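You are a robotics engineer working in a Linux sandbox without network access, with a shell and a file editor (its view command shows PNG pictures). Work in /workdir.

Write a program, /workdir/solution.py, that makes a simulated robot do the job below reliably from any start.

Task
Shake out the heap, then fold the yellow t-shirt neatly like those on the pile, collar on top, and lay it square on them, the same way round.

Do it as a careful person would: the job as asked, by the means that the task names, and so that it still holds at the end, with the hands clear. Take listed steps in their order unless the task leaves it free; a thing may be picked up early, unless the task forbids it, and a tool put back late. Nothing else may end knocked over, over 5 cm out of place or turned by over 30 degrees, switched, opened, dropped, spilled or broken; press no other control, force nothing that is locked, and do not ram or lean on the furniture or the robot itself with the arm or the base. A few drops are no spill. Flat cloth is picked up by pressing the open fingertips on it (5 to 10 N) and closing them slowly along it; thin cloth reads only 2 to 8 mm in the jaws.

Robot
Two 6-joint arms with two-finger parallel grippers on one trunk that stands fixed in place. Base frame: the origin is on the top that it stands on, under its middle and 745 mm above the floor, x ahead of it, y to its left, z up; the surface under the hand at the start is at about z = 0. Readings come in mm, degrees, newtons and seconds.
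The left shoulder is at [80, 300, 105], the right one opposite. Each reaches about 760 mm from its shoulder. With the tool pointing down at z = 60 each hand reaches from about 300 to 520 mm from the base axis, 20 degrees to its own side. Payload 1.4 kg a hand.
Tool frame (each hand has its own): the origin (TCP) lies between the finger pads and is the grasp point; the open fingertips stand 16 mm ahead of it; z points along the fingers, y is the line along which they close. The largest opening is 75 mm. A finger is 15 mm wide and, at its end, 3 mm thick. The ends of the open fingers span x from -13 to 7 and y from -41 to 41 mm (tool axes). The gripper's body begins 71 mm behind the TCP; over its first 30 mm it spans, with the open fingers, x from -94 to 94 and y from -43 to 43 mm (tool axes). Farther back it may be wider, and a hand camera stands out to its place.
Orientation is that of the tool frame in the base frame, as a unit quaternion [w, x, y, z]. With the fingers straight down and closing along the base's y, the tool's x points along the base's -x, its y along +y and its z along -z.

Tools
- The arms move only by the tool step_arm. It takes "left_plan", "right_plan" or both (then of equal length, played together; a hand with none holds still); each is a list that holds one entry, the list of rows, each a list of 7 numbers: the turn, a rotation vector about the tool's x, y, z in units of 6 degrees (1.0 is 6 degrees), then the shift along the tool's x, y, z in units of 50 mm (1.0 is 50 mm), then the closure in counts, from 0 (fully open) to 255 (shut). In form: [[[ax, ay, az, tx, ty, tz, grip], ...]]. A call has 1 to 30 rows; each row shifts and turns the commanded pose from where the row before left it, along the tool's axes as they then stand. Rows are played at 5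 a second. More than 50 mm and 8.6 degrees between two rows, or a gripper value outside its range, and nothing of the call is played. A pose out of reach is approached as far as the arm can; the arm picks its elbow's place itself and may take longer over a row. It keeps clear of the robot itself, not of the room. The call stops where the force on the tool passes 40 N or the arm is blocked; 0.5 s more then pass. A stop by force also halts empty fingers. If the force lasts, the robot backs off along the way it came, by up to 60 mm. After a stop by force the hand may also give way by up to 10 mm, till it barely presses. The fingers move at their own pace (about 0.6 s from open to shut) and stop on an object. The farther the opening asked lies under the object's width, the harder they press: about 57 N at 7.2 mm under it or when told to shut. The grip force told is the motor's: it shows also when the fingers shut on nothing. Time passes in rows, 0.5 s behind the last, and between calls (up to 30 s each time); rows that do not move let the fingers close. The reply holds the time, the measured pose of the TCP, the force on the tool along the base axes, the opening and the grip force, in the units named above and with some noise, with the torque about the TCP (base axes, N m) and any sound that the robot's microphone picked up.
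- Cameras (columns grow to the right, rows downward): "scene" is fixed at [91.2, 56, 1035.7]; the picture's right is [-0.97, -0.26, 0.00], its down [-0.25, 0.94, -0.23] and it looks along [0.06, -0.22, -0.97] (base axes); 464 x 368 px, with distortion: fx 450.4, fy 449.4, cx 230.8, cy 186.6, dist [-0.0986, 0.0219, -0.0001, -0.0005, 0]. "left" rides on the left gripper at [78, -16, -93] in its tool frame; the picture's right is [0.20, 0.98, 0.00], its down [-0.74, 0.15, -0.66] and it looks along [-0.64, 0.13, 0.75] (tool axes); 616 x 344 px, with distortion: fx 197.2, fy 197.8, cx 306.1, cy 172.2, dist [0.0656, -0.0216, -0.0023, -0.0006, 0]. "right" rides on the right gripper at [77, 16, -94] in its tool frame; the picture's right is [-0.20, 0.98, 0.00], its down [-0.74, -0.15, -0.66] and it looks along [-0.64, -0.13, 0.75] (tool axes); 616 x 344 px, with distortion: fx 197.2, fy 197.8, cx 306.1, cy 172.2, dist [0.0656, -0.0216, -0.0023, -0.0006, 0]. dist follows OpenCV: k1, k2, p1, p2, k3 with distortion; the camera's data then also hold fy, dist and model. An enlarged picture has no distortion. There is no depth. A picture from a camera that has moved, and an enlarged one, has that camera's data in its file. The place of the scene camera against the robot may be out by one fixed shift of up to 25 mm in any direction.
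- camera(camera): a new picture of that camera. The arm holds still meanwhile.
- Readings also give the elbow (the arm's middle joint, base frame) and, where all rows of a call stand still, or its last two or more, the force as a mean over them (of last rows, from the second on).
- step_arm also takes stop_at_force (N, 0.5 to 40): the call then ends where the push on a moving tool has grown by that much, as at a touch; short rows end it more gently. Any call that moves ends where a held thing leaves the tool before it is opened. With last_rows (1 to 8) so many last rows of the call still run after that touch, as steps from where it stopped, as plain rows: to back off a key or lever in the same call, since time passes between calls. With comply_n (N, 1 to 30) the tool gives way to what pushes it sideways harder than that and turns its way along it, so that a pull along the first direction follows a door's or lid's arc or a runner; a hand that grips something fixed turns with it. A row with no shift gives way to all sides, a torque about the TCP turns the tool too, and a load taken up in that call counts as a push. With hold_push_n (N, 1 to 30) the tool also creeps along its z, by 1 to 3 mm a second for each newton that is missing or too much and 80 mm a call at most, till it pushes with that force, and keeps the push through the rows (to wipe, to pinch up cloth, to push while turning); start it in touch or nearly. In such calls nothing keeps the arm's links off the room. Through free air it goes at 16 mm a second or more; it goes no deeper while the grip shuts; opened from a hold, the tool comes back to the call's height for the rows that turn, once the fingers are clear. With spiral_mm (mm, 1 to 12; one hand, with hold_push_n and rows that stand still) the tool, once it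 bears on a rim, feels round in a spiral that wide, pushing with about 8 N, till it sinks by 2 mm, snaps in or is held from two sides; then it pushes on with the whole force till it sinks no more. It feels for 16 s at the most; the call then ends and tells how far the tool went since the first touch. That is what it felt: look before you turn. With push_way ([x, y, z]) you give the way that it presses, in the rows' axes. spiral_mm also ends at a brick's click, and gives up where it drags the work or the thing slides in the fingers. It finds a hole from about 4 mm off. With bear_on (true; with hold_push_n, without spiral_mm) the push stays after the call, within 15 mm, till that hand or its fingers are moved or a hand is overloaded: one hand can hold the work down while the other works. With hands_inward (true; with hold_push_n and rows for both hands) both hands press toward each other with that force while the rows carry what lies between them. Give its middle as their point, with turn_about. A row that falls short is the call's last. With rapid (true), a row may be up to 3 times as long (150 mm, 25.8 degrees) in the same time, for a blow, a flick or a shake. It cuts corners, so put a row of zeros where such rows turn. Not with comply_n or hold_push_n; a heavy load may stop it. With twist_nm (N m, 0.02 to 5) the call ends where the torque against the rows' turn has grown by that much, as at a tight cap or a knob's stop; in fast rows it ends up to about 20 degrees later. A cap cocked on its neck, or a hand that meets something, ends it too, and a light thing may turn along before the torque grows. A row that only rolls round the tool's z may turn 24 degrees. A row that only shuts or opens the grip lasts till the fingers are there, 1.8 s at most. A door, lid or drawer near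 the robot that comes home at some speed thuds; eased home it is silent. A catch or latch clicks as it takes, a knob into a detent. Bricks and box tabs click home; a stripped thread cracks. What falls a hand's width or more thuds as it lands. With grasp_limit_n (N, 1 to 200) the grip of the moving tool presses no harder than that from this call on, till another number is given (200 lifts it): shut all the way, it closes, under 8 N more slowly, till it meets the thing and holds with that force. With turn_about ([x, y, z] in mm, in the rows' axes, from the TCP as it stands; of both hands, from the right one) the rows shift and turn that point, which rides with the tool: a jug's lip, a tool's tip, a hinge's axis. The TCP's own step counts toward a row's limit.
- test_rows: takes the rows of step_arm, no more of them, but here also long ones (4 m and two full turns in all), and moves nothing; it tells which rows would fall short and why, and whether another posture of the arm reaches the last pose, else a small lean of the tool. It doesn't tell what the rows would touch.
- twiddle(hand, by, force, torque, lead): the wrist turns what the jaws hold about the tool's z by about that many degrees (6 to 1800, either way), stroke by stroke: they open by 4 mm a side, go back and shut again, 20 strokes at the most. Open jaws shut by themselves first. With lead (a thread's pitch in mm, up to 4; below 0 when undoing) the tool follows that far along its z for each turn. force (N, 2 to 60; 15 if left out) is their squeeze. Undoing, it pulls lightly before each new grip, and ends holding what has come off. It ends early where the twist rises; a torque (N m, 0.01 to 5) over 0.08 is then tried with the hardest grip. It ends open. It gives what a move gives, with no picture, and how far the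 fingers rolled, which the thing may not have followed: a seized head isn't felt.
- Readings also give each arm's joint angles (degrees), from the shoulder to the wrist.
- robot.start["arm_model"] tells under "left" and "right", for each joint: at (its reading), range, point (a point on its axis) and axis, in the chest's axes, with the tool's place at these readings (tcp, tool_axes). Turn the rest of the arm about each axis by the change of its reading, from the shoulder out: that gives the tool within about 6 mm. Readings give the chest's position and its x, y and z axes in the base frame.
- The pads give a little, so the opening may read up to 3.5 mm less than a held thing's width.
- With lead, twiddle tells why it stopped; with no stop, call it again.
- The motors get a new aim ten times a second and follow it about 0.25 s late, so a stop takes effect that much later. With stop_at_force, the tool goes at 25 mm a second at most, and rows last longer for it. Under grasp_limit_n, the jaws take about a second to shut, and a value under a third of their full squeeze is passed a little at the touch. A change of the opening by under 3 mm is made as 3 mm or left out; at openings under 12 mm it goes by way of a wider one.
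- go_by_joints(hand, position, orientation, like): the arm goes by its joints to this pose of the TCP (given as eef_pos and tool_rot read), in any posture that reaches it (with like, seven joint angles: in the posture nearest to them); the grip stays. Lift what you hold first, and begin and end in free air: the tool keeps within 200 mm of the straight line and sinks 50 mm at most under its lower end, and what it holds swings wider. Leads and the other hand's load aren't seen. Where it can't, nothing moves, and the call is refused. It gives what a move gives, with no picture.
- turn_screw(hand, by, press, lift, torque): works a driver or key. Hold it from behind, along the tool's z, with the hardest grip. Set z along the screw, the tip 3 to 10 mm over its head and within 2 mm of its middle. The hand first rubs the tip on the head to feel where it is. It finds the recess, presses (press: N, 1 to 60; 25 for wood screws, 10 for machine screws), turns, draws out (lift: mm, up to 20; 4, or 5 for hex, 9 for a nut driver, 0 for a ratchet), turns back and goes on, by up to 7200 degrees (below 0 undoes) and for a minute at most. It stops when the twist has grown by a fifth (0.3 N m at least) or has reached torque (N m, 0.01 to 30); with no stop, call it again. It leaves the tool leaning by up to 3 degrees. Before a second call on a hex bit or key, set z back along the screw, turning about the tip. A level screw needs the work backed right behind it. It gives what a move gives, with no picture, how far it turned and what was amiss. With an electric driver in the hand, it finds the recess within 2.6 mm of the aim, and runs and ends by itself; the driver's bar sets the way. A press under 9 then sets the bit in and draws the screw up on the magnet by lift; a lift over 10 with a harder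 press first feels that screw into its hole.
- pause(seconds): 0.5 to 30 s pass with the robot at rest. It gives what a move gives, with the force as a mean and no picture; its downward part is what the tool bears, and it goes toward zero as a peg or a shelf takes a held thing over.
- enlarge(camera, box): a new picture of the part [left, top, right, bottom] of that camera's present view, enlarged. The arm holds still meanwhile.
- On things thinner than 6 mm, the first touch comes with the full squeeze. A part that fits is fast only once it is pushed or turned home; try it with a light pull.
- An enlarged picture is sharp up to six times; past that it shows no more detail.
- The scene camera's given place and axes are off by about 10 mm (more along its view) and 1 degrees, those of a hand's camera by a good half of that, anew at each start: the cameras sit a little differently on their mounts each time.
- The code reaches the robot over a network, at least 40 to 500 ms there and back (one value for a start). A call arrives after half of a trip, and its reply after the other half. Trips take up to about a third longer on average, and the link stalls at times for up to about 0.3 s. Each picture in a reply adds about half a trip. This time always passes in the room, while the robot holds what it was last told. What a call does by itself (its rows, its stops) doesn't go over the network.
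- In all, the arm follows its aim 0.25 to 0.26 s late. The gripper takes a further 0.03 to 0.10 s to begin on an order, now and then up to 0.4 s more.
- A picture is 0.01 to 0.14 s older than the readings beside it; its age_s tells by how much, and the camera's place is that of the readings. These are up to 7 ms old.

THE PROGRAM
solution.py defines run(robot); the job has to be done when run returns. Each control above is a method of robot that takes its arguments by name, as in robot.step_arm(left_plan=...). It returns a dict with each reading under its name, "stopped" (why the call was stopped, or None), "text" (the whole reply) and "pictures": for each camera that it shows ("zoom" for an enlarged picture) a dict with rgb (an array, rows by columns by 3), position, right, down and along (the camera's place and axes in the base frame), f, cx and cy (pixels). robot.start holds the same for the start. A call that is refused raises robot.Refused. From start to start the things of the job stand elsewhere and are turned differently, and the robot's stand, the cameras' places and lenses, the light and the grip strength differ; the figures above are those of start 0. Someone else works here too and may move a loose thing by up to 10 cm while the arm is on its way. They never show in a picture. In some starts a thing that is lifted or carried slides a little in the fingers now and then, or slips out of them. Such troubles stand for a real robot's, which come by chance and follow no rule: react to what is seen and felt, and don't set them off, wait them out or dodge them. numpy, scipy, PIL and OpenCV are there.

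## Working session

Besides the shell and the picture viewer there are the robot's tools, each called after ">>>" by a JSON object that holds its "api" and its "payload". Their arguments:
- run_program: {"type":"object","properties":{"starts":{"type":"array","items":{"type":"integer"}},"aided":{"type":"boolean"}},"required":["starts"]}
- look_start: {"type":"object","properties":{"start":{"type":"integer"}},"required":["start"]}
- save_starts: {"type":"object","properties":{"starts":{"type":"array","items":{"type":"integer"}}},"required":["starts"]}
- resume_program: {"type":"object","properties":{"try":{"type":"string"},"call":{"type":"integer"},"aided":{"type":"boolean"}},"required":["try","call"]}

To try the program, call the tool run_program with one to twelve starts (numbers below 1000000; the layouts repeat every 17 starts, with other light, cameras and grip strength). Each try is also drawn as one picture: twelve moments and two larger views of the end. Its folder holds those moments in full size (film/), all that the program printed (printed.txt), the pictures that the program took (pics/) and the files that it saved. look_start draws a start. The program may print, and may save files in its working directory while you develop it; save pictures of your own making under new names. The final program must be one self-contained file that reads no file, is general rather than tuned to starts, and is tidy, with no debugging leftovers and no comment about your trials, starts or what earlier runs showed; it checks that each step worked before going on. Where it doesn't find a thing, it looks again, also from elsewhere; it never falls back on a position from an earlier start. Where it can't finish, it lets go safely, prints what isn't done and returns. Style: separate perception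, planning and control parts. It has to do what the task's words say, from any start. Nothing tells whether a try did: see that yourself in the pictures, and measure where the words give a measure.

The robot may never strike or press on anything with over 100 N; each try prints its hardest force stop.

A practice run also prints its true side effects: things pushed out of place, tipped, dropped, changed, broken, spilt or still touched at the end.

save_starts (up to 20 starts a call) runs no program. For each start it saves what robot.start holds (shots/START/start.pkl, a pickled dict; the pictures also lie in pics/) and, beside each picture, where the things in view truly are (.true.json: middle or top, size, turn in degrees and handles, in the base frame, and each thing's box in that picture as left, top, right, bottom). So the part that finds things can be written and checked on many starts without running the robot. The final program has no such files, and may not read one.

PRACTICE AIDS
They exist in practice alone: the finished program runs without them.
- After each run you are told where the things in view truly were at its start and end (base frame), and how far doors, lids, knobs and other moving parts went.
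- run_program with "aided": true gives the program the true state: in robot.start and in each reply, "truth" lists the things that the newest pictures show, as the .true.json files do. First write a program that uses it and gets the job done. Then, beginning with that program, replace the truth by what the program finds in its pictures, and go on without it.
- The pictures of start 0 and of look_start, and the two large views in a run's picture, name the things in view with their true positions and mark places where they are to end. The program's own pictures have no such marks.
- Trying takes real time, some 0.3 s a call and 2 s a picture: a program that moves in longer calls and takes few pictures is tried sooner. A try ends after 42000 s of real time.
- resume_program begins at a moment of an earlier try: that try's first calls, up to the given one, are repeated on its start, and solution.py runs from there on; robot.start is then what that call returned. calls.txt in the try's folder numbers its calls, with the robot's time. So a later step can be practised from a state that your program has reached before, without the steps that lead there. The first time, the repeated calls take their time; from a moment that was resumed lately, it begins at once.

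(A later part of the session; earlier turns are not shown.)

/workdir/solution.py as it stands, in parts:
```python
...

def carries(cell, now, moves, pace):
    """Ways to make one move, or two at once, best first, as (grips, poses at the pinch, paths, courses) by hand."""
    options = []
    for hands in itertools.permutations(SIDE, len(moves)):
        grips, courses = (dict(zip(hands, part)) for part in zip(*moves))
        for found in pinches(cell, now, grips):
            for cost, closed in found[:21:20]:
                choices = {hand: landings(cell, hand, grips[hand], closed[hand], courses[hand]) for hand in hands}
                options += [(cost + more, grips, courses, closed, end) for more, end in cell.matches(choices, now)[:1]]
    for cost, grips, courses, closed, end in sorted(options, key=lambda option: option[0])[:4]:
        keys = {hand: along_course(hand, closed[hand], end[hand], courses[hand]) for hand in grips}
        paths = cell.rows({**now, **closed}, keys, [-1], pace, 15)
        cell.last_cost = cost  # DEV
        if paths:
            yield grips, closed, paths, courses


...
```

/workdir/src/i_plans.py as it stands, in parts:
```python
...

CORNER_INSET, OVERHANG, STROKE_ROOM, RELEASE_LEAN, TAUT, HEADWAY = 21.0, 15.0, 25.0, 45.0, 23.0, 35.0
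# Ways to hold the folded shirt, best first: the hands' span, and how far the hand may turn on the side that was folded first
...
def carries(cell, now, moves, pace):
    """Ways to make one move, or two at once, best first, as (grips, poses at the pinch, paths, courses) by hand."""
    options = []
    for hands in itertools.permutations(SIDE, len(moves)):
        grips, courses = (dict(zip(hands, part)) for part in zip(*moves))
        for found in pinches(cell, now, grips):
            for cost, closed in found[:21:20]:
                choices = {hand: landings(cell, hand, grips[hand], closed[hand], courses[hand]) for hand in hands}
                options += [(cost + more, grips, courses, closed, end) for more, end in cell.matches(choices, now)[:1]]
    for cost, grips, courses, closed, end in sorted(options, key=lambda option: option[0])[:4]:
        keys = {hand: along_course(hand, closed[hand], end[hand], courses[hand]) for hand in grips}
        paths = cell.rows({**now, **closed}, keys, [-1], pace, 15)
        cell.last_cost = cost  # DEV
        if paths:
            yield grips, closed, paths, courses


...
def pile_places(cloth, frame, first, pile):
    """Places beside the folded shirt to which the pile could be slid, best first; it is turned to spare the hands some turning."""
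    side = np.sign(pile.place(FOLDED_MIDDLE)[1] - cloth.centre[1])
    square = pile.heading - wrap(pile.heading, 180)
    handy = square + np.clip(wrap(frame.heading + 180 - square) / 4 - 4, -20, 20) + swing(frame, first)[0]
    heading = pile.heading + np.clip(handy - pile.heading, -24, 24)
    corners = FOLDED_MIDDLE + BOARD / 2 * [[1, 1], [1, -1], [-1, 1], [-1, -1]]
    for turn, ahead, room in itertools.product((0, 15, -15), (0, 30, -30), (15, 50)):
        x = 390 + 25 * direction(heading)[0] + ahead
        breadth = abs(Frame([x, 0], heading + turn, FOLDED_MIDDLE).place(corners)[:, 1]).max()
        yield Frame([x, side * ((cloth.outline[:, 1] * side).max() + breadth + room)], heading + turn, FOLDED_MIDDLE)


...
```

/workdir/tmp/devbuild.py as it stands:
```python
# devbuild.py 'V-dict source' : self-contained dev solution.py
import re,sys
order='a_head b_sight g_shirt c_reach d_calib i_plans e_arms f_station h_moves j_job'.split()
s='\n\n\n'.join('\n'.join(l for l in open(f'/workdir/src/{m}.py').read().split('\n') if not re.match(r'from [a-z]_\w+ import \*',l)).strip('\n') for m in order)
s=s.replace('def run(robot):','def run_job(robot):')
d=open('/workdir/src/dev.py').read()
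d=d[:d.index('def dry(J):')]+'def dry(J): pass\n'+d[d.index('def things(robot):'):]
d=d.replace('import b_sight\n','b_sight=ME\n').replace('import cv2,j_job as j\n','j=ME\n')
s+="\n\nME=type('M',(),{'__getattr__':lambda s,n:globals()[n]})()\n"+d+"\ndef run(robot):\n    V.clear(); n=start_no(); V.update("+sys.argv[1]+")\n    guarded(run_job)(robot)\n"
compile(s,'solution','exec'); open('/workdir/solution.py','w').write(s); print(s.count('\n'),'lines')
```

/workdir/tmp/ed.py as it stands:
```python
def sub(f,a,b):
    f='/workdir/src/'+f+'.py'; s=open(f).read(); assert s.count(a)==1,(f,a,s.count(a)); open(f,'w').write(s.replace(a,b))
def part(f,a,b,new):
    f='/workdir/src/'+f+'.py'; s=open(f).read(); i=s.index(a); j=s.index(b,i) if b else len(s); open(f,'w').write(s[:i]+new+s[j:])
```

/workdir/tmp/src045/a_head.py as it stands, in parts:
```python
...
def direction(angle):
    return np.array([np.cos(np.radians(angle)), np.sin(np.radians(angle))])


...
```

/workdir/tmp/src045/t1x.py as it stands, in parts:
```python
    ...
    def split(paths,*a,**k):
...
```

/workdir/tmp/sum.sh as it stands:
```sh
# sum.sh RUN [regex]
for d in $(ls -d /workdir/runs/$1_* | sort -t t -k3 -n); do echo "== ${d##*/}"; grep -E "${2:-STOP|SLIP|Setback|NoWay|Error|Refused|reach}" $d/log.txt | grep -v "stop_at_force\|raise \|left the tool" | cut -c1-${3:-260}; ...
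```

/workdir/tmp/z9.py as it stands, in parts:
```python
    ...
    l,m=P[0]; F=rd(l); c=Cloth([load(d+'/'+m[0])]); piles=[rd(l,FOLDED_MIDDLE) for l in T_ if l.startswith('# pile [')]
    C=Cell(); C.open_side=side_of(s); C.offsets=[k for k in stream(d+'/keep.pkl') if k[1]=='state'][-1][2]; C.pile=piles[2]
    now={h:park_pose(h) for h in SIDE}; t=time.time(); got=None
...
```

```bash
cd /workdir/tmp; cat > e56.py <<'EOF'
from ed import *
sub('i_plans', "x = 390 + 25 * direction(heading)[0] + ahead", "x = 400 + 15 * direction(heading)[0] + ahead")
sub('i_plans', '''        grips, courses = (dict(zip(hands, part)) for part in zip(*moves))
''', '''        grips, courses = (dict(zip(hands, part)) for part in zip(*moves))
        if len(hands) > 1 and courses["right"][-1, 1] - courses["left"][-1, 1] > CROSSED:
            continue
''')
sub('i_plans', "CORNER_INSET, OVERHANG, STROKE_ROOM, RELEASE_LEAN, TAUT, HEADWAY = 21.0, 15.0, 25.0, 45.0, 23.0, 35.0", "CORNER_INSET, OVERHANG, STROKE_ROOM, RELEASE_LEAN, TAUT, HEADWAY, CROSSED = 21.0, 15.0, 25.0, 45.0, 23.0, 35.0, 110.0")
EOF
python e56.py; sed -i 's/C.pile=piles\[2\]/C.pile=Frame(piles[2].place(FOLDED_MIDDLE)+[20*(side_of(s)<0),0],piles[2].heading,FOLDED_MIDDLE)/' z9.py;  (python z9.py 044,045 0 > o0.txt 2>&1 &); python z9.py 044,045 1 > o1.txt 2>&1; sleep 10; cat o0.txt o1.txt | sort -k3,3 -k2,2; grep -h -A0 "^# take" ../runs/04[45]_start2{21,33,34,38,39,40}/log.txt | python -c "
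import sys,re,numpy as np
for l in sys.stdin:
    b=l.split('} {')[1]; A={h:np.array(a.replace(',',' ').split(),float) for h,a in re.findall(r\"'(left|right)': array\(\[([^\]]*)\]\",b)}
    if len(A)==2: print(round(A['right'][1]-A['left'][1]),end=' ')
"
```

```text
044 224 L 1 (124, 9, 9) {'l': [251, -59, 8, 46, -8], 'r': [251, 65, -10, -6, -14]} 1
044 225 L 1 (124, 9, 18) {'l': [252, -60, 9, 42, -8], 'r': [252, 64, -18, -5, -14]} 1
044 227 L 1 (124, 9, 18) {'l': [254, -59, 7, 42, -9], 'r': [254, 65, -20, -5, -14]} 2
044 228 L 1 (124, 9, 9) {'l': [252, -59, 8, 46, -9], 'r': [252, 65, -10, -7, -14]} 1
044 230 L 1 (124, 9, 18) {'l': [252, -60, 5, 37, -11], 'r': [252, 64, -22, -9, -12]} 1
044 231 L 1 (124, 9, 9) {'l': [252, -59, 10, 46, -7], 'r': [252, 65, -9, -6, -14]} 1
045 235 L 1 (124, 9, 18) {'l': [250, -59, 12, 46, -5], 'r': [250, 65, -15, 0, -15]} 1
045 237 L 1 (124, 9, 18) {'l': [251, -60, 8, 42, -9], 'r': [251, 64, -19, -5, -14]} 2
045 241 L 1 (124, 9, 9) {'l': [251, -61, 7, 45, -9], 'r': [251, 63, -11, -7, -13]} 1
045 242 L 1 (124, 9, 18) {'l': [252, -59, 5, 41, -11], 'r': [252, 65, -22, -5, -13]} 1
045 244 L 1 (124, 9, 18) {'l': [252, -59, 5, 41, -11], 'r': [252, 65, -22, -5, -13]} 2
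045 245 L 1 (124, 9, 9) {'l': [250, -59, 11, 46, -6], 'r': [250, 65, -7, -6, -14]} 1
044 221 R 1 (124, 9, 9) {'l': [252, 59, -100, 8, -38], 'r': [252, -65, 98, 13, 14]} 0
044 222 R 1 (124, 9, 9) {'l': [254, 58, -98, 9, -38], 'r': [254, -66, 100, 12, 14]} 0
044 223 R 2 (124, 9, 9) {'l': [261, 55, -106, 4, -39], 'r': [261, -69, 92, 14, 13]} 0
044 226 R 3 (124, 9, 9) {'l': [251, 58, -100, 8, -38], 'r': [251, -66, 98, 13, 14]} 1
044 229 R 1 (124, 9, 9) {'l': [253, 61, -99, 9, -38], 'r': [253, -63, 99, 12, 14]} 0
044 232 R 3 (124, 9, 9) {'l': [252, 54, -103, 6, -38], 'r': [252, -70, 95, 13, 13]} 0
045 233 R 3 (124, 9, 9) {'l': [253, 58, -104, 6, -38], 'r': [253, -66, 94, 14, 13]} 1
045 234 R 1 (124, 9, 9) {'l': [251, 58, -101, 7, -38], 'r': [251, -66, 97, 13, 14]} 0
045 236 R 1 (124, 9, 9) {'l': [252, 56, -110, 2, -39], 'r': [252, -68, 88, 15, 12]} 1
045 238 R 1 (124, 9, 9) {'l': [250, 56, -95, 11, -41], 'r': [250, -68, 103, 11, 15]} 0
045 239 R 1 (124, 9, 9) {'l': [253, 59, -110, 1, -39], 'r': [253, -65, 79, 17, 9]} 1
045 240 R 3 (124, 9, 9) {'l': [252, 60, -105, 5, -39], 'r': [252, -64, 93, 14, 13]} 1
-193 Traceback (most recent call last):
  File "<string>", line 4, in <module>
    b=l.split('} {')[1]; A={h:np.array(a.replace(',',' ').split(),float) for h,a in re.findall(r"'(left|right)': array\(\[([^\]]*)\]",b)}
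      ~~~~~~~~~~~~~~^^^
IndexError: list index out of range
```

```bash
cd /workdir/tmp; cat > e57.py <<'EOF'
from ed import *
sub('i_plans', ", HEADWAY, CROSSED = 21.0, 15.0, 25.0, 45.0, 23.0, 35.0, 110.0", ", HEADWAY = 21.0, 15.0, 25.0, 45.0, 23.0, 35.0")
sub('i_plans', '''        if len(hands) > 1 and courses["right"][-1, 1] - courses["left"][-1, 1] > CROSSED:
''', '''        if len(hands) > 1 and end_crossed(courses):
''')
sub('i_plans', "def carries(cell", '''def end_crossed(courses):
    x, y = courses["right"][-1, :2] - courses["left"][-1, :2]
    return y > abs(x)


def carries(cell''')
EOF
python e57.py; python devbuild.py 'hangs=8,once=1,creased=n in (246,247)'; (timeout 560 python drybuilt.py /workdir/solution.py 0 > d0.txt 2>&1 &) ; timeout 560 python drybuilt.py /workdir/solution.py 3 > d3.txt 2>&1; python z9.py 044 1 | head -3; sleep 30; cat d0.txt d3.txt
```

```text
2515 lines
044 222 R 1 (124, 9, 9) {'l': [254, 58, -98, 9, -38], 'r': [254, -66, 100, 12, 14]} 0
044 224 L 1 (124, 9, 9) {'l': [251, -59, 8, 46, -8], 'r': [251, 65, -10, -6, -14]} 1
044 226 R 3 (124, 9, 9) {'l': [251, 58, -100, 8, -38], 'r': [251, -66, 98, 13, 14]} 1
0 sim 427.2 cpu 67.9 The shirt lies folded on the pile. []
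3 sim 373.2 cpu 46.3 The shirt lies folded on the pile. []
Traceback (most recent call last):
  File "/workdir/tmp/z9.py", line 18, in <module>
    print(run,s,'LR'[side_of(s)<0],len(piles)-2,got,w and {h[0]:np.r_[F.local(tips_of(p)[:2]),p[3:]].round().astype(int).tolist() for h,p in w[1].items()},round(time.time()-t),flush=True)
    ~~~~~^^^^^^^^^^^^^^^^^^^^^^^^^^^^^^^^^^^^^^^^^^^^^^^^^^^^^^^^^^^^^^^^^^^^^^^^^^^^^^^^^^^^^^^^^^^^^^^^^^^^^^^^^^^^^^^^^^^^^^^^^^^^^^^^^^^^^^^^^^^^^^^^^^^^^^^^^^^^^^^^^^^^^^^^^^^^^^^^^^
BrokenPipeError: [Errno 32] Broken pipe
Exception ignored on flushing sys.stdout:
BrokenPipeError: [Errno 32] Broken pipe
```

```bash
cd /workdir; rm -rf tmp/src046; cp -r src tmp/src046; cp solution.py tmp/sol_046_dev.py
```

```text
(no output)
```

>>> {"api": "run_program", "payload": {"starts": [243,246,249,250,251,253,255,247,248,252,254,258], "aided": true}}

```text
start 243: the program ran to its end; ended at 430 s after 344 calls; force stops 0; side effects: none; picture: runs/046_start243/film.png
truly, at the start (base frame, mm): yellow t-shirt middle [187.0, 80.0, 28.0], its own corners (two of the hem, then the upper outer ends) [[245.0, 50.0, 2.0], [234.0, 142.0, 2.0], [209.0, 174.0, 1.0], [214.0, -9.0, 1.0]], the middle of its top edge [93.0, 120.0, 2.0], 21% lying open; folded pink t-shirt middle [309.0, -489.0, 39.0], turned 89.0 degrees; folded green t-shirt middle [299.0, -491.0, 18.0], turned 86.0 degrees; shirt board middle [303.0, -493.0, 4.0], turned 88.0 degrees
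truly, at the end (base frame, mm): yellow t-shirt middle [312.0, -491.0, 64.0], its own corners (two of the hem, then the upper outer ends) [[211.0, -529.0, 51.0], [243.0, -413.0, 52.0], [251.0, -521.0, 73.0], [258.0, -469.0, 60.0]], the middle of its top edge [196.0, -479.0, 51.0], 28% lying open; folded pink t-shirt middle [299.0, -490.0, 39.0], turned 83.0 degrees; folded green t-shirt middle [289.0, -487.0, 18.0], turned 81.0 degrees; shirt board middle [293.0, -495.0, 4.0], turned 82.0 degrees

start 246: the program ran to its end; ended at 450 s after 366 calls; force stops 0; side effects: none; picture: runs/046_start246/film.png
truly, at the start (base frame, mm): yellow t-shirt middle [252.0, 7.0, 28.0], its own corners (two of the hem, then the upper outer ends) [[316.0, -9.0, 2.0], [284.0, 78.0, 2.0], [253.0, 104.0, 1.0], [299.0, -74.0, 1.0]], the middle of its top edge [151.0, 25.0, 2.0], 21% lying open; folded pink t-shirt middle [380.0, -575.0, 39.0], turned 116.0 degrees; folded green t-shirt middle [373.0, -581.0, 18.0], turned 113.0 degrees; shirt board middle [377.0, -582.0, 4.0], turned 114.0 degrees
truly, at the end (base frame, mm): yellow t-shirt middle [398.0, -569.0, 65.0], its own corners (two of the hem, then the upper outer ends) [[346.0, -611.0, 53.0], [288.0, -495.0, 49.0], [370.0, -577.0, 58.0], [345.0, -540.0, 72.0]], the middle of its top edge [284.0, -600.0, 51.0], 28% lying open; folded pink t-shirt middle [391.0, -569.0, 39.0], turned 105.0 degrees; folded green t-shirt middle [381.0, -583.0, 18.0], turned 102.0 degrees; shirt board middle [387.0, -576.0, 4.0], turned 104.0 degrees

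start 249: the program ran to its end; ended at 414 s after 328 calls; force stops 0; side effects: none; picture: runs/046_start249/film.png
truly, at the start (base frame, mm): yellow t-shirt middle [179.0, -80.0, 28.0], its own corners (two of the hem, then the upper outer ends) [[244.0, -88.0, 2.0], [202.0, -7.0, 2.0], [168.0, 15.0, 1.0], [236.0, -155.0, 1.0]], the middle of its top edge [77.0, -76.0, 2.0], 20% lying open; folded pink t-shirt middle [346.0, -551.0, 39.0], turned 90.0 degrees; folded green t-shirt middle [336.0, -553.0, 18.0], turned 87.0 degrees; shirt board middle [340.0, -555.0, 4.0], turned 88.0 degrees
truly, at the end (base frame, mm): yellow t-shirt middle [354.0, -549.0, 65.0], its own corners (two of the hem, then the upper outer ends) [[260.0, -592.0, 54.0], [252.0, -505.0, 57.0], [322.0, -601.0, 73.0], [325.0, -507.0, 63.0]], the middle of its top edge [241.0, -539.0, 51.0], 25% lying open; folded pink t-shirt middle [337.0, -551.0, 39.0], turned 90.0 degrees; folded green t-shirt middle [327.0, -555.0, 18.0], turned 88.0 degrees; shirt board middle [331.0, -557.0, 4.0], turned 89.0 degrees

start 250: the program ran to its end; ended at 389 s after 328 calls; force stops 0; side effects: none; picture: runs/046_start250/film.png
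truly, at the start (base frame, mm): yellow t-shirt middle [169.0, 35.0, 28.0], its own corners (two of the hem, then the upper outer ends) [[227.0, 5.0, 2.0], [216.0, 96.0, 2.0], [192.0, 129.0, 1.0], [196.0, -54.0, 1.0]], the middle of its top edge [75.0, 75.0, 2.0], 20% lying open; folded pink t-shirt middle [333.0, -559.0, 39.0], turned 84.0 degrees; folded green t-shirt middle [323.0, -557.0, 18.0], turned 81.0 degrees; shirt board middle [327.0, -563.0, 4.0], turned 83.0 degrees
truly, at the end (base frame, mm): yellow t-shirt middle [341.0, -567.0, 65.0], its own corners (two of the hem, then the upper outer ends) [[247.0, -574.0, 58.0], [280.0, -483.0, 55.0], [286.0, -606.0, 61.0], [317.0, -509.0, 78.0]], the middle of its top edge [228.0, -534.0, 51.0], 26% lying open; folded pink t-shirt middle [324.0, -555.0, 39.0], turned 79.0 degrees; folded green t-shirt middle [312.0, -558.0, 18.0], turned 76.0 degrees; shirt board middle [316.0, -563.0, 4.0], turned 77.0 degrees

start 251: the program ran to its end; ended at 452 s after 368 calls; force stops 0; side effects: none; picture: runs/046_start251/film.png
truly, at the start (base frame, mm): yellow t-shirt middle [180.0, -20.0, 28.0], its own corners (two of the hem, then the upper outer ends) [[241.0, -44.0, 2.0], [222.0, 46.0, 2.0], [194.0, 76.0, 1.0], [216.0, -106.0, 1.0]], the middle of its top edge [83.0, 10.0, 2.0], 20% lying open; folded pink t-shirt middle [403.0, -598.0, 39.0], turned 60.0 degrees; folded green t-shirt middle [395.0, -601.0, 18.0], turned 58.0 degrees; shirt board middle [396.0, -599.0, 4.0], turned 59.0 degrees
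truly, at the end (base frame, mm): yellow t-shirt middle [406.0, -602.0, 65.0], its own corners (two of the hem, then the upper outer ends) [[324.0, -575.0, 53.0], [345.0, -539.0, 54.0], [337.0, -615.0, 68.0], [392.0, -552.0, 72.0]], the middle of its top edge [317.0, -520.0, 51.0], 26% lying open; folded pink t-shirt middle [396.0, -598.0, 39.0], turned 61.0 degrees; folded green t-shirt middle [386.0, -604.0, 18.0], turned 58.0 degrees; shirt board middle [387.0, -603.0, 4.0], turned 59.0 degrees

start 253: the program ran to its end; ended at 481 s after 306 calls; force stops 0; side effects: none; picture: runs/046_start253/film.png
truly, at the start (base frame, mm): yellow t-shirt middle [225.0, 96.0, 28.0], its own corners (two of the hem, then the upper outer ends) [[290.0, 99.0, 2.0], [235.0, 173.0, 2.0], [198.0, 189.0, 1.0], [293.0, 32.0, 1.0]], the middle of its top edge [123.0, 84.0, 2.0], 21% lying open; folded pink t-shirt middle [394.0, -455.0, 39.0], turned 105.0 degrees; folded green t-shirt middle [384.0, -467.0, 18.0], turned 102.0 degrees; shirt board middle [390.0, -460.0, 4.0], turned 104.0 degrees
truly, at the end (base frame, mm): yellow t-shirt middle [403.0, -440.0, 68.0], its own corners (two of the hem, then the upper outer ends) [[330.0, -484.0, 51.0], [356.0, -440.0, 61.0], [374.0, -493.0, 66.0], [331.0, -421.0, 68.0]], the middle of its top edge [283.0, -451.0, 51.0], 26% lying open; folded pink t-shirt middle [387.0, -446.0, 39.0], turned 104.0 degrees; folded green t-shirt middle [377.0, -465.0, 18.0], turned 102.0 degrees; shirt board middle [383.0, -460.0, 4.0], turned 103.0 degrees

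start 255: the program ran to its end; ended at 431 s after 352 calls; force stops 0; side effects: none; picture: runs/046_start255/film.png
truly, at the start (base frame, mm): yellow t-shirt middle [237.0, -42.0, 28.0], its own corners (two of the hem, then the upper outer ends) [[299.0, -62.0, 2.0], [273.0, 26.0, 2.0], [243.0, 54.0, 1.0], [279.0, -126.0, 1.0]], the middle of its top edge [137.0, -19.0, 2.0], 21% lying open; folded pink t-shirt middle [345.0, -627.0, 39.0], turned 105.0 degrees; folded green t-shirt middle [335.0, -640.0, 18.0], turned 102.0 degrees; shirt board middle [341.0, -633.0, 4.0], turned 103.0 degrees
truly, at the end (base frame, mm): yellow t-shirt middle [356.0, -625.0, 64.0], its own corners (two of the hem, then the upper outer ends) [[265.0, -655.0, 57.0], [251.0, -563.0, 57.0], [316.0, -674.0, 67.0], [303.0, -587.0, 64.0]], the middle of its top edge [245.0, -628.0, 51.0], 26% lying open; folded pink t-shirt middle [344.0, -627.0, 39.0], turned 95.0 degrees; folded green t-shirt middle [332.0, -635.0, 18.0], turned 92.0 degrees; shirt board middle [339.0, -633.0, 4.0], turned 94.0 degrees

start 247: the program ran to its end; ended at 702 s after 508 calls; force stops 0; side effects: none; picture: runs/046_start247/film.png
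truly, at the start (base frame, mm): yellow t-shirt middle [258.0, 33.0, 28.0], its own corners (two of the hem, then the upper outer ends) [[205.0, 72.0, 2.0], [202.0, -20.0, 2.0], [222.0, -56.0, 1.0], [245.0, 126.0, 1.0]], the middle of its top edge [345.0, -20.0, 2.0], 21% lying open
truly, at the end (base frame, mm): yellow t-shirt middle [41.0, 580.0, 64.0], its own corners (two of the hem, then the upper outer ends) [[143.0, 618.0, 55.0], [117.0, 495.0, 55.0], [100.0, 617.0, 72.0], [89.0, 521.0, 69.0]], the middle of its top edge [145.0, 573.0, 51.0], 27% lying open

start 248: the program ran to its end; ended at 562 s after 437 calls; force stops 0; side effects: none; picture: runs/046_start248/film.png
truly, at the start (base frame, mm): yellow t-shirt middle [233.0, 32.0, 28.0], its own corners (two of the hem, then the upper outer ends) [[170.0, 49.0, 2.0], [199.0, -38.0, 2.0], [230.0, -65.0, 1.0], [188.0, 114.0, 1.0]], the middle of its top edge [333.0, 12.0, 2.0], 20% lying open
truly, at the end (base frame, mm): yellow t-shirt middle [91.0, 614.0, 62.0], its own corners (two of the hem, then the upper outer ends) [[190.0, 695.0, 62.0], [180.0, 596.0, 58.0], [162.0, 657.0, 61.0], [127.0, 561.0, 63.0]], the middle of its top edge [199.0, 608.0, 51.0], 27% lying open

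start 252: the program ran to its end; ended at 532 s after 364 calls; force stops 0; side effects: none; picture: runs/046_start252/film.png
truly, at the start (base frame, mm): yellow t-shirt middle [235.0, 43.0, 28.0], its own corners (two of the hem, then the upper outer ends) [[171.0, 58.0, 2.0], [203.0, -28.0, 2.0], [235.0, -54.0, 1.0], [187.0, 123.0, 1.0]], the middle of its top edge [336.0, 26.0, 2.0], 20% lying open; folded pink t-shirt middle [68.0, 576.0, 39.0], turned -90.0 degrees; folded green t-shirt middle [78.0, 579.0, 18.0], turned -93.0 degrees
truly, at the end (base frame, mm): yellow t-shirt middle [59.0, 579.0, 62.0], its own corners (two of the hem, then the upper outer ends) [[143.0, 666.0, 58.0], [152.0, 504.0, 55.0], [128.0, 613.0, 53.0], [112.0, 538.0, 65.0]], the middle of its top edge [162.0, 583.0, 53.0], 28% lying open

start 254: the program ran to its end; ended at 616 s after 394 calls; force stops 1, the hardest at 42 N; side effects: none; picture: runs/046_start254/film.png
truly, at the start (base frame, mm): yellow t-shirt middle [342.0, 52.0, 28.0], its own corners (two of the hem, then the upper outer ends) [[277.0, 62.0, 2.0], [316.0, -21.0, 2.0], [350.0, -44.0, 1.0], [288.0, 128.0, 1.0]], the middle of its top edge [443.0, 44.0, 2.0], 20% lying open; folded pink t-shirt middle [149.0, 578.0, 39.0], turned -96.0 degrees; folded green t-shirt middle [159.0, 575.0, 18.0], turned -98.0 degrees; shirt board middle [154.0, 582.0, 4.0], turned -97.0 degrees
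truly, at the end (base frame, mm): yellow t-shirt middle [160.0, 570.0, 63.0], its own corners (two of the hem, then the upper outer ends) [[260.0, 627.0, 54.0], [257.0, 484.0, 56.0], [188.0, 634.0, 65.0], [209.0, 512.0, 64.0]], the middle of its top edge [268.0, 559.0, 51.0], 27% lying open; folded pink t-shirt middle [165.0, 579.0, 39.0], turned -93.0 degrees; folded green t-shirt middle [168.0, 581.0, 18.0], turned -97.0 degrees

start 258: the program ran to its end; ended at 557 s after 409 calls; force stops 0; side effects: none; picture: runs/046_start258/film.png
truly, at the start (base frame, mm): yellow t-shirt middle [270.0, 39.0, 28.0], its own corners (two of the hem, then the upper outer ends) [[205.0, 37.0, 2.0], [259.0, -38.0, 2.0], [296.0, -54.0, 1.0], [203.0, 104.0, 1.0]], the middle of its top edge [372.0, 50.0, 2.0], 20% lying open; folded pink t-shirt middle [94.0, 536.0, 39.0], turned -92.0 degrees; folded green t-shirt middle [104.0, 537.0, 18.0], turned -95.0 degrees; shirt board middle [100.0, 540.0, 4.0], turned -93.0 degrees
truly, at the end (base frame, mm): yellow t-shirt middle [75.0, 523.0, 67.0], its own corners (two of the hem, then the upper outer ends) [[165.0, 602.0, 58.0], [173.0, 444.0, 61.0], [85.0, 524.0, 60.0], [152.0, 511.0, 63.0]], the middle of its top edge [176.0, 512.0, 51.0], 27% lying open
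```

```bash
cd /workdir; cd tmp; python p7.py 046
```

```text
046 243 R fold   6 collar   5 right  20 left   1 size [240. 210.]
046 246 R fold  -1 collar  11 right  27 left  -4 size [239. 211.]
046 249 R fold   4 collar  -7 right   6 left  -7 size [226. 188.]
046 250 R fold  11 collar  -0 right  -0 left   2 size [240. 191.]
046 251 R fold   3 collar  11 right   6 left  13 size [244. 208.]
046 253 R fold  13 collar   7 right   5 left  -8 size [249. 186.]
046 255 R fold   5 collar  -5 right  10 left  -2 size [229. 197.]
046 247 L fold  22 collar  -2 right   9 left   5 size [249. 203.]
046 248 L fold  -8 collar  -2 right  12 left  11 size [219. 211.]
046 252 L fold  -3 collar   3 right   9 left  15 size [229. 212.]
046 254 L fold  -4 collar  14 right  22 left  -6 size [239. 205.]
046 258 L fold  -1 collar -10 right  12 left   3 size [218. 205.]
```

```bash
cd /workdir/tmp; bash sum.sh 046 'Missed|Slipped|Setback|Bumped|NoWay|STOP' 200; python z1.py 046
```

```text
== 046_start243
== 046_start246
== 046_start247
# Missed the fingers did not catch the cloth
== 046_start248
== 046_start249
== 046_start250
== 046_start251
== 046_start252
== 046_start253
== 046_start254
== 046_start255
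== 046_start258
046 243 R packet   -2.5 pile  179.8 handsturn   -1.2 span 124>147 | aim-pile  -3.5 | fit-pile   3.6 edge  -3.6 neck v    4 flower v    9 mid v   -5 u  323 cants  [('r', '6.6'), ('l', '8.7')]
046 246 R packet   -1.2 pile  188.3 handsturn    6.0 span 124>147 | aim-pile  -3.5 | fit-pile   0.9 edge   0.4 neck v   -1 flower v    9 mid v   -7 u  330 cants  [('r', '6.0'), ('l', '7.0')]
046 249 R packet   -0.1 pile  180.8 handsturn   -2.6 span 124>147 | aim-pile  -3.5 | fit-pile  -1.0 edge  -0.8 neck v  -14 flower v   -6 mid v   -3 u  316 cants  [('r', '6.4'), ('l', '6.8')]
046 250 R packet   -5.0 pile  178.2 handsturn   -0.4 span 124>147 | aim-pile  -3.5 | fit-pile  -4.7 edge   4.9 neck v   -2 flower v    8 mid v    5 u  318 cants  [('r', '8.7'), ('l', '8.4')]
046 251 R packet    0.4 pile  171.3 handsturn  -12.6 span 124>147 | aim-pile  -3.5 | fit-pile  -8.9 edge  -4.1 neck v  -24 flower v   -5 mid v   -3 u  323 cants  [('r', '6.6'), ('l', '8.2')]
046 253 R packet   -0.8 pile  184.0 handsturn    1.4 span 124>147 | aim-pile  -3.5 | fit-pile  -6.7 edge  -5.0 neck v  -20 flower v    6 mid v   -2 u  320 cants  [('r', '4.5'), ('l', '7.0')]
046 255 R packet    0.7 pile  183.4 handsturn   -0.8 span 124>147 | aim-pile  -3.5 | fit-pile  -1.2 edge  -1.0 neck v   -9 flower v    1 mid v   -3 u  318 cants  [('r', '6.7'), ('l', '6.7')]
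046 247 L packet  -92.8 pile    7.3 handsturn  -73.9 span 124>147 | aim-pile   5.9 | fit-pile  -0.8 edge  -2.2 neck v   14 flower v    5 mid v   -1 u  313 cants  [('l', '6.9'), ('r', '6.9')]
046 248 L packet  -86.6 pile   12.3 handsturn  -75.1 span 124>147 | aim-pile   6.0 | fit-pile  -0.9 edge  -0.7 neck v  -15 flower v  -19 mid v   -6 u  324 cants  [('l', '5.9'), ('r', '6.7')]
046 252 L packet  -90.4 pile   12.7 handsturn  -70.9 span 124>147 | aim-pile   6.1 | fit-pile   3.7 edge   1.4 neck v    4 flower v   -1 mid v   -1 u  326 cants  [('l', '6.6'), ('r', '7.3')]
046 254 L packet  -92.2 pile   10.2 handsturn  -71.6 span 124>147 | aim-pile   6.0 | fit-pile   0.3 edge   2.5 neck v  -10 flower v   -8 mid v  -13 u  329 cants  [('l', '6.0'), ('r', '6.5')]
046 258 L packet  -92.0 pile   11.3 handsturn  -70.7 span 124>147 | aim-pile   6.0 | fit-pile  -3.0 edge  -2.6 neck v  -20 flower v  -12 mid v   -7 u  318 cants  [('l', '5.2'), ('r', '7.4')]
```

View /workdir/tmp/a.png

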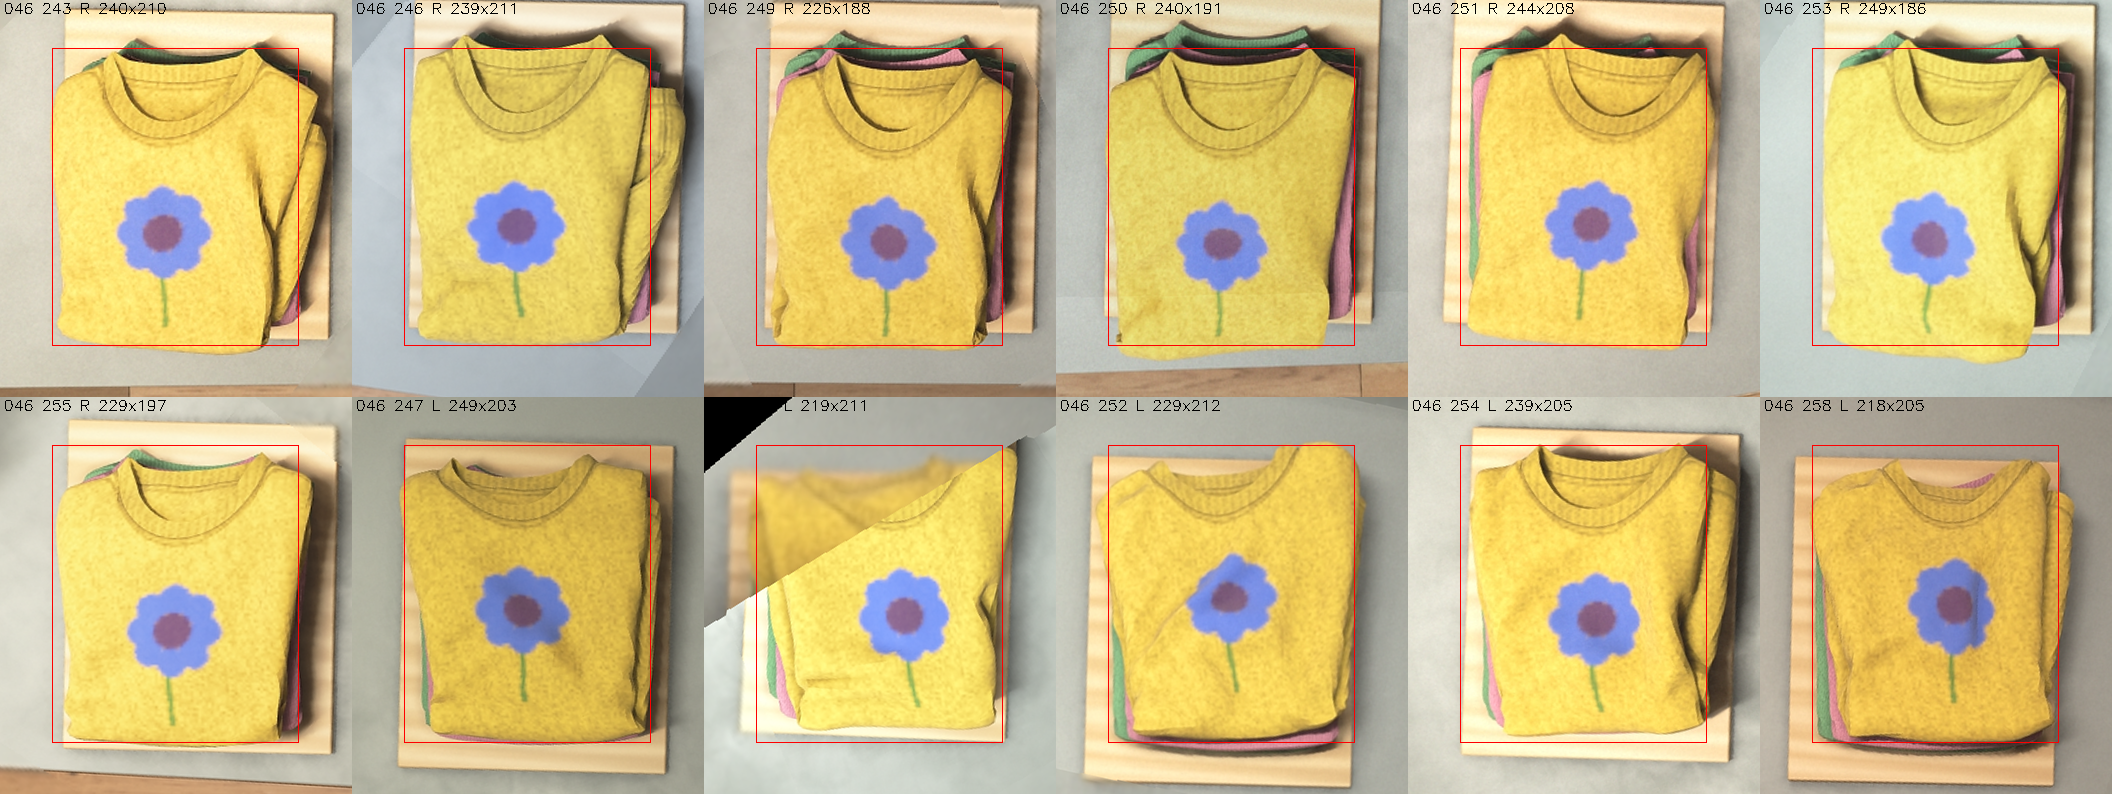

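```bash
cd /workdir; wc -l src/*.py
```

```text
    65 src/a_head.py
   177 src/b_sight.py
   344 src/c_reach.py
    41 src/ctl0.py
   157 src/d_calib.py
    89 src/dev.py
   132 src/e_arms.py
   189 src/f_station.py
   147 src/g_shirt.py
   267 src/h_moves.py
   640 src/i_plans.py
   312 src/j_job.py
    30 src/kin.py
    15 src/resume.py
    28 src/t1x.py
    38 src/x_ops.py
  2671 total
```

```bash
cd /workdir/tmp; python q1.py 046 243,246,251,253,254,258 0.8
```

```text
(no output)
```

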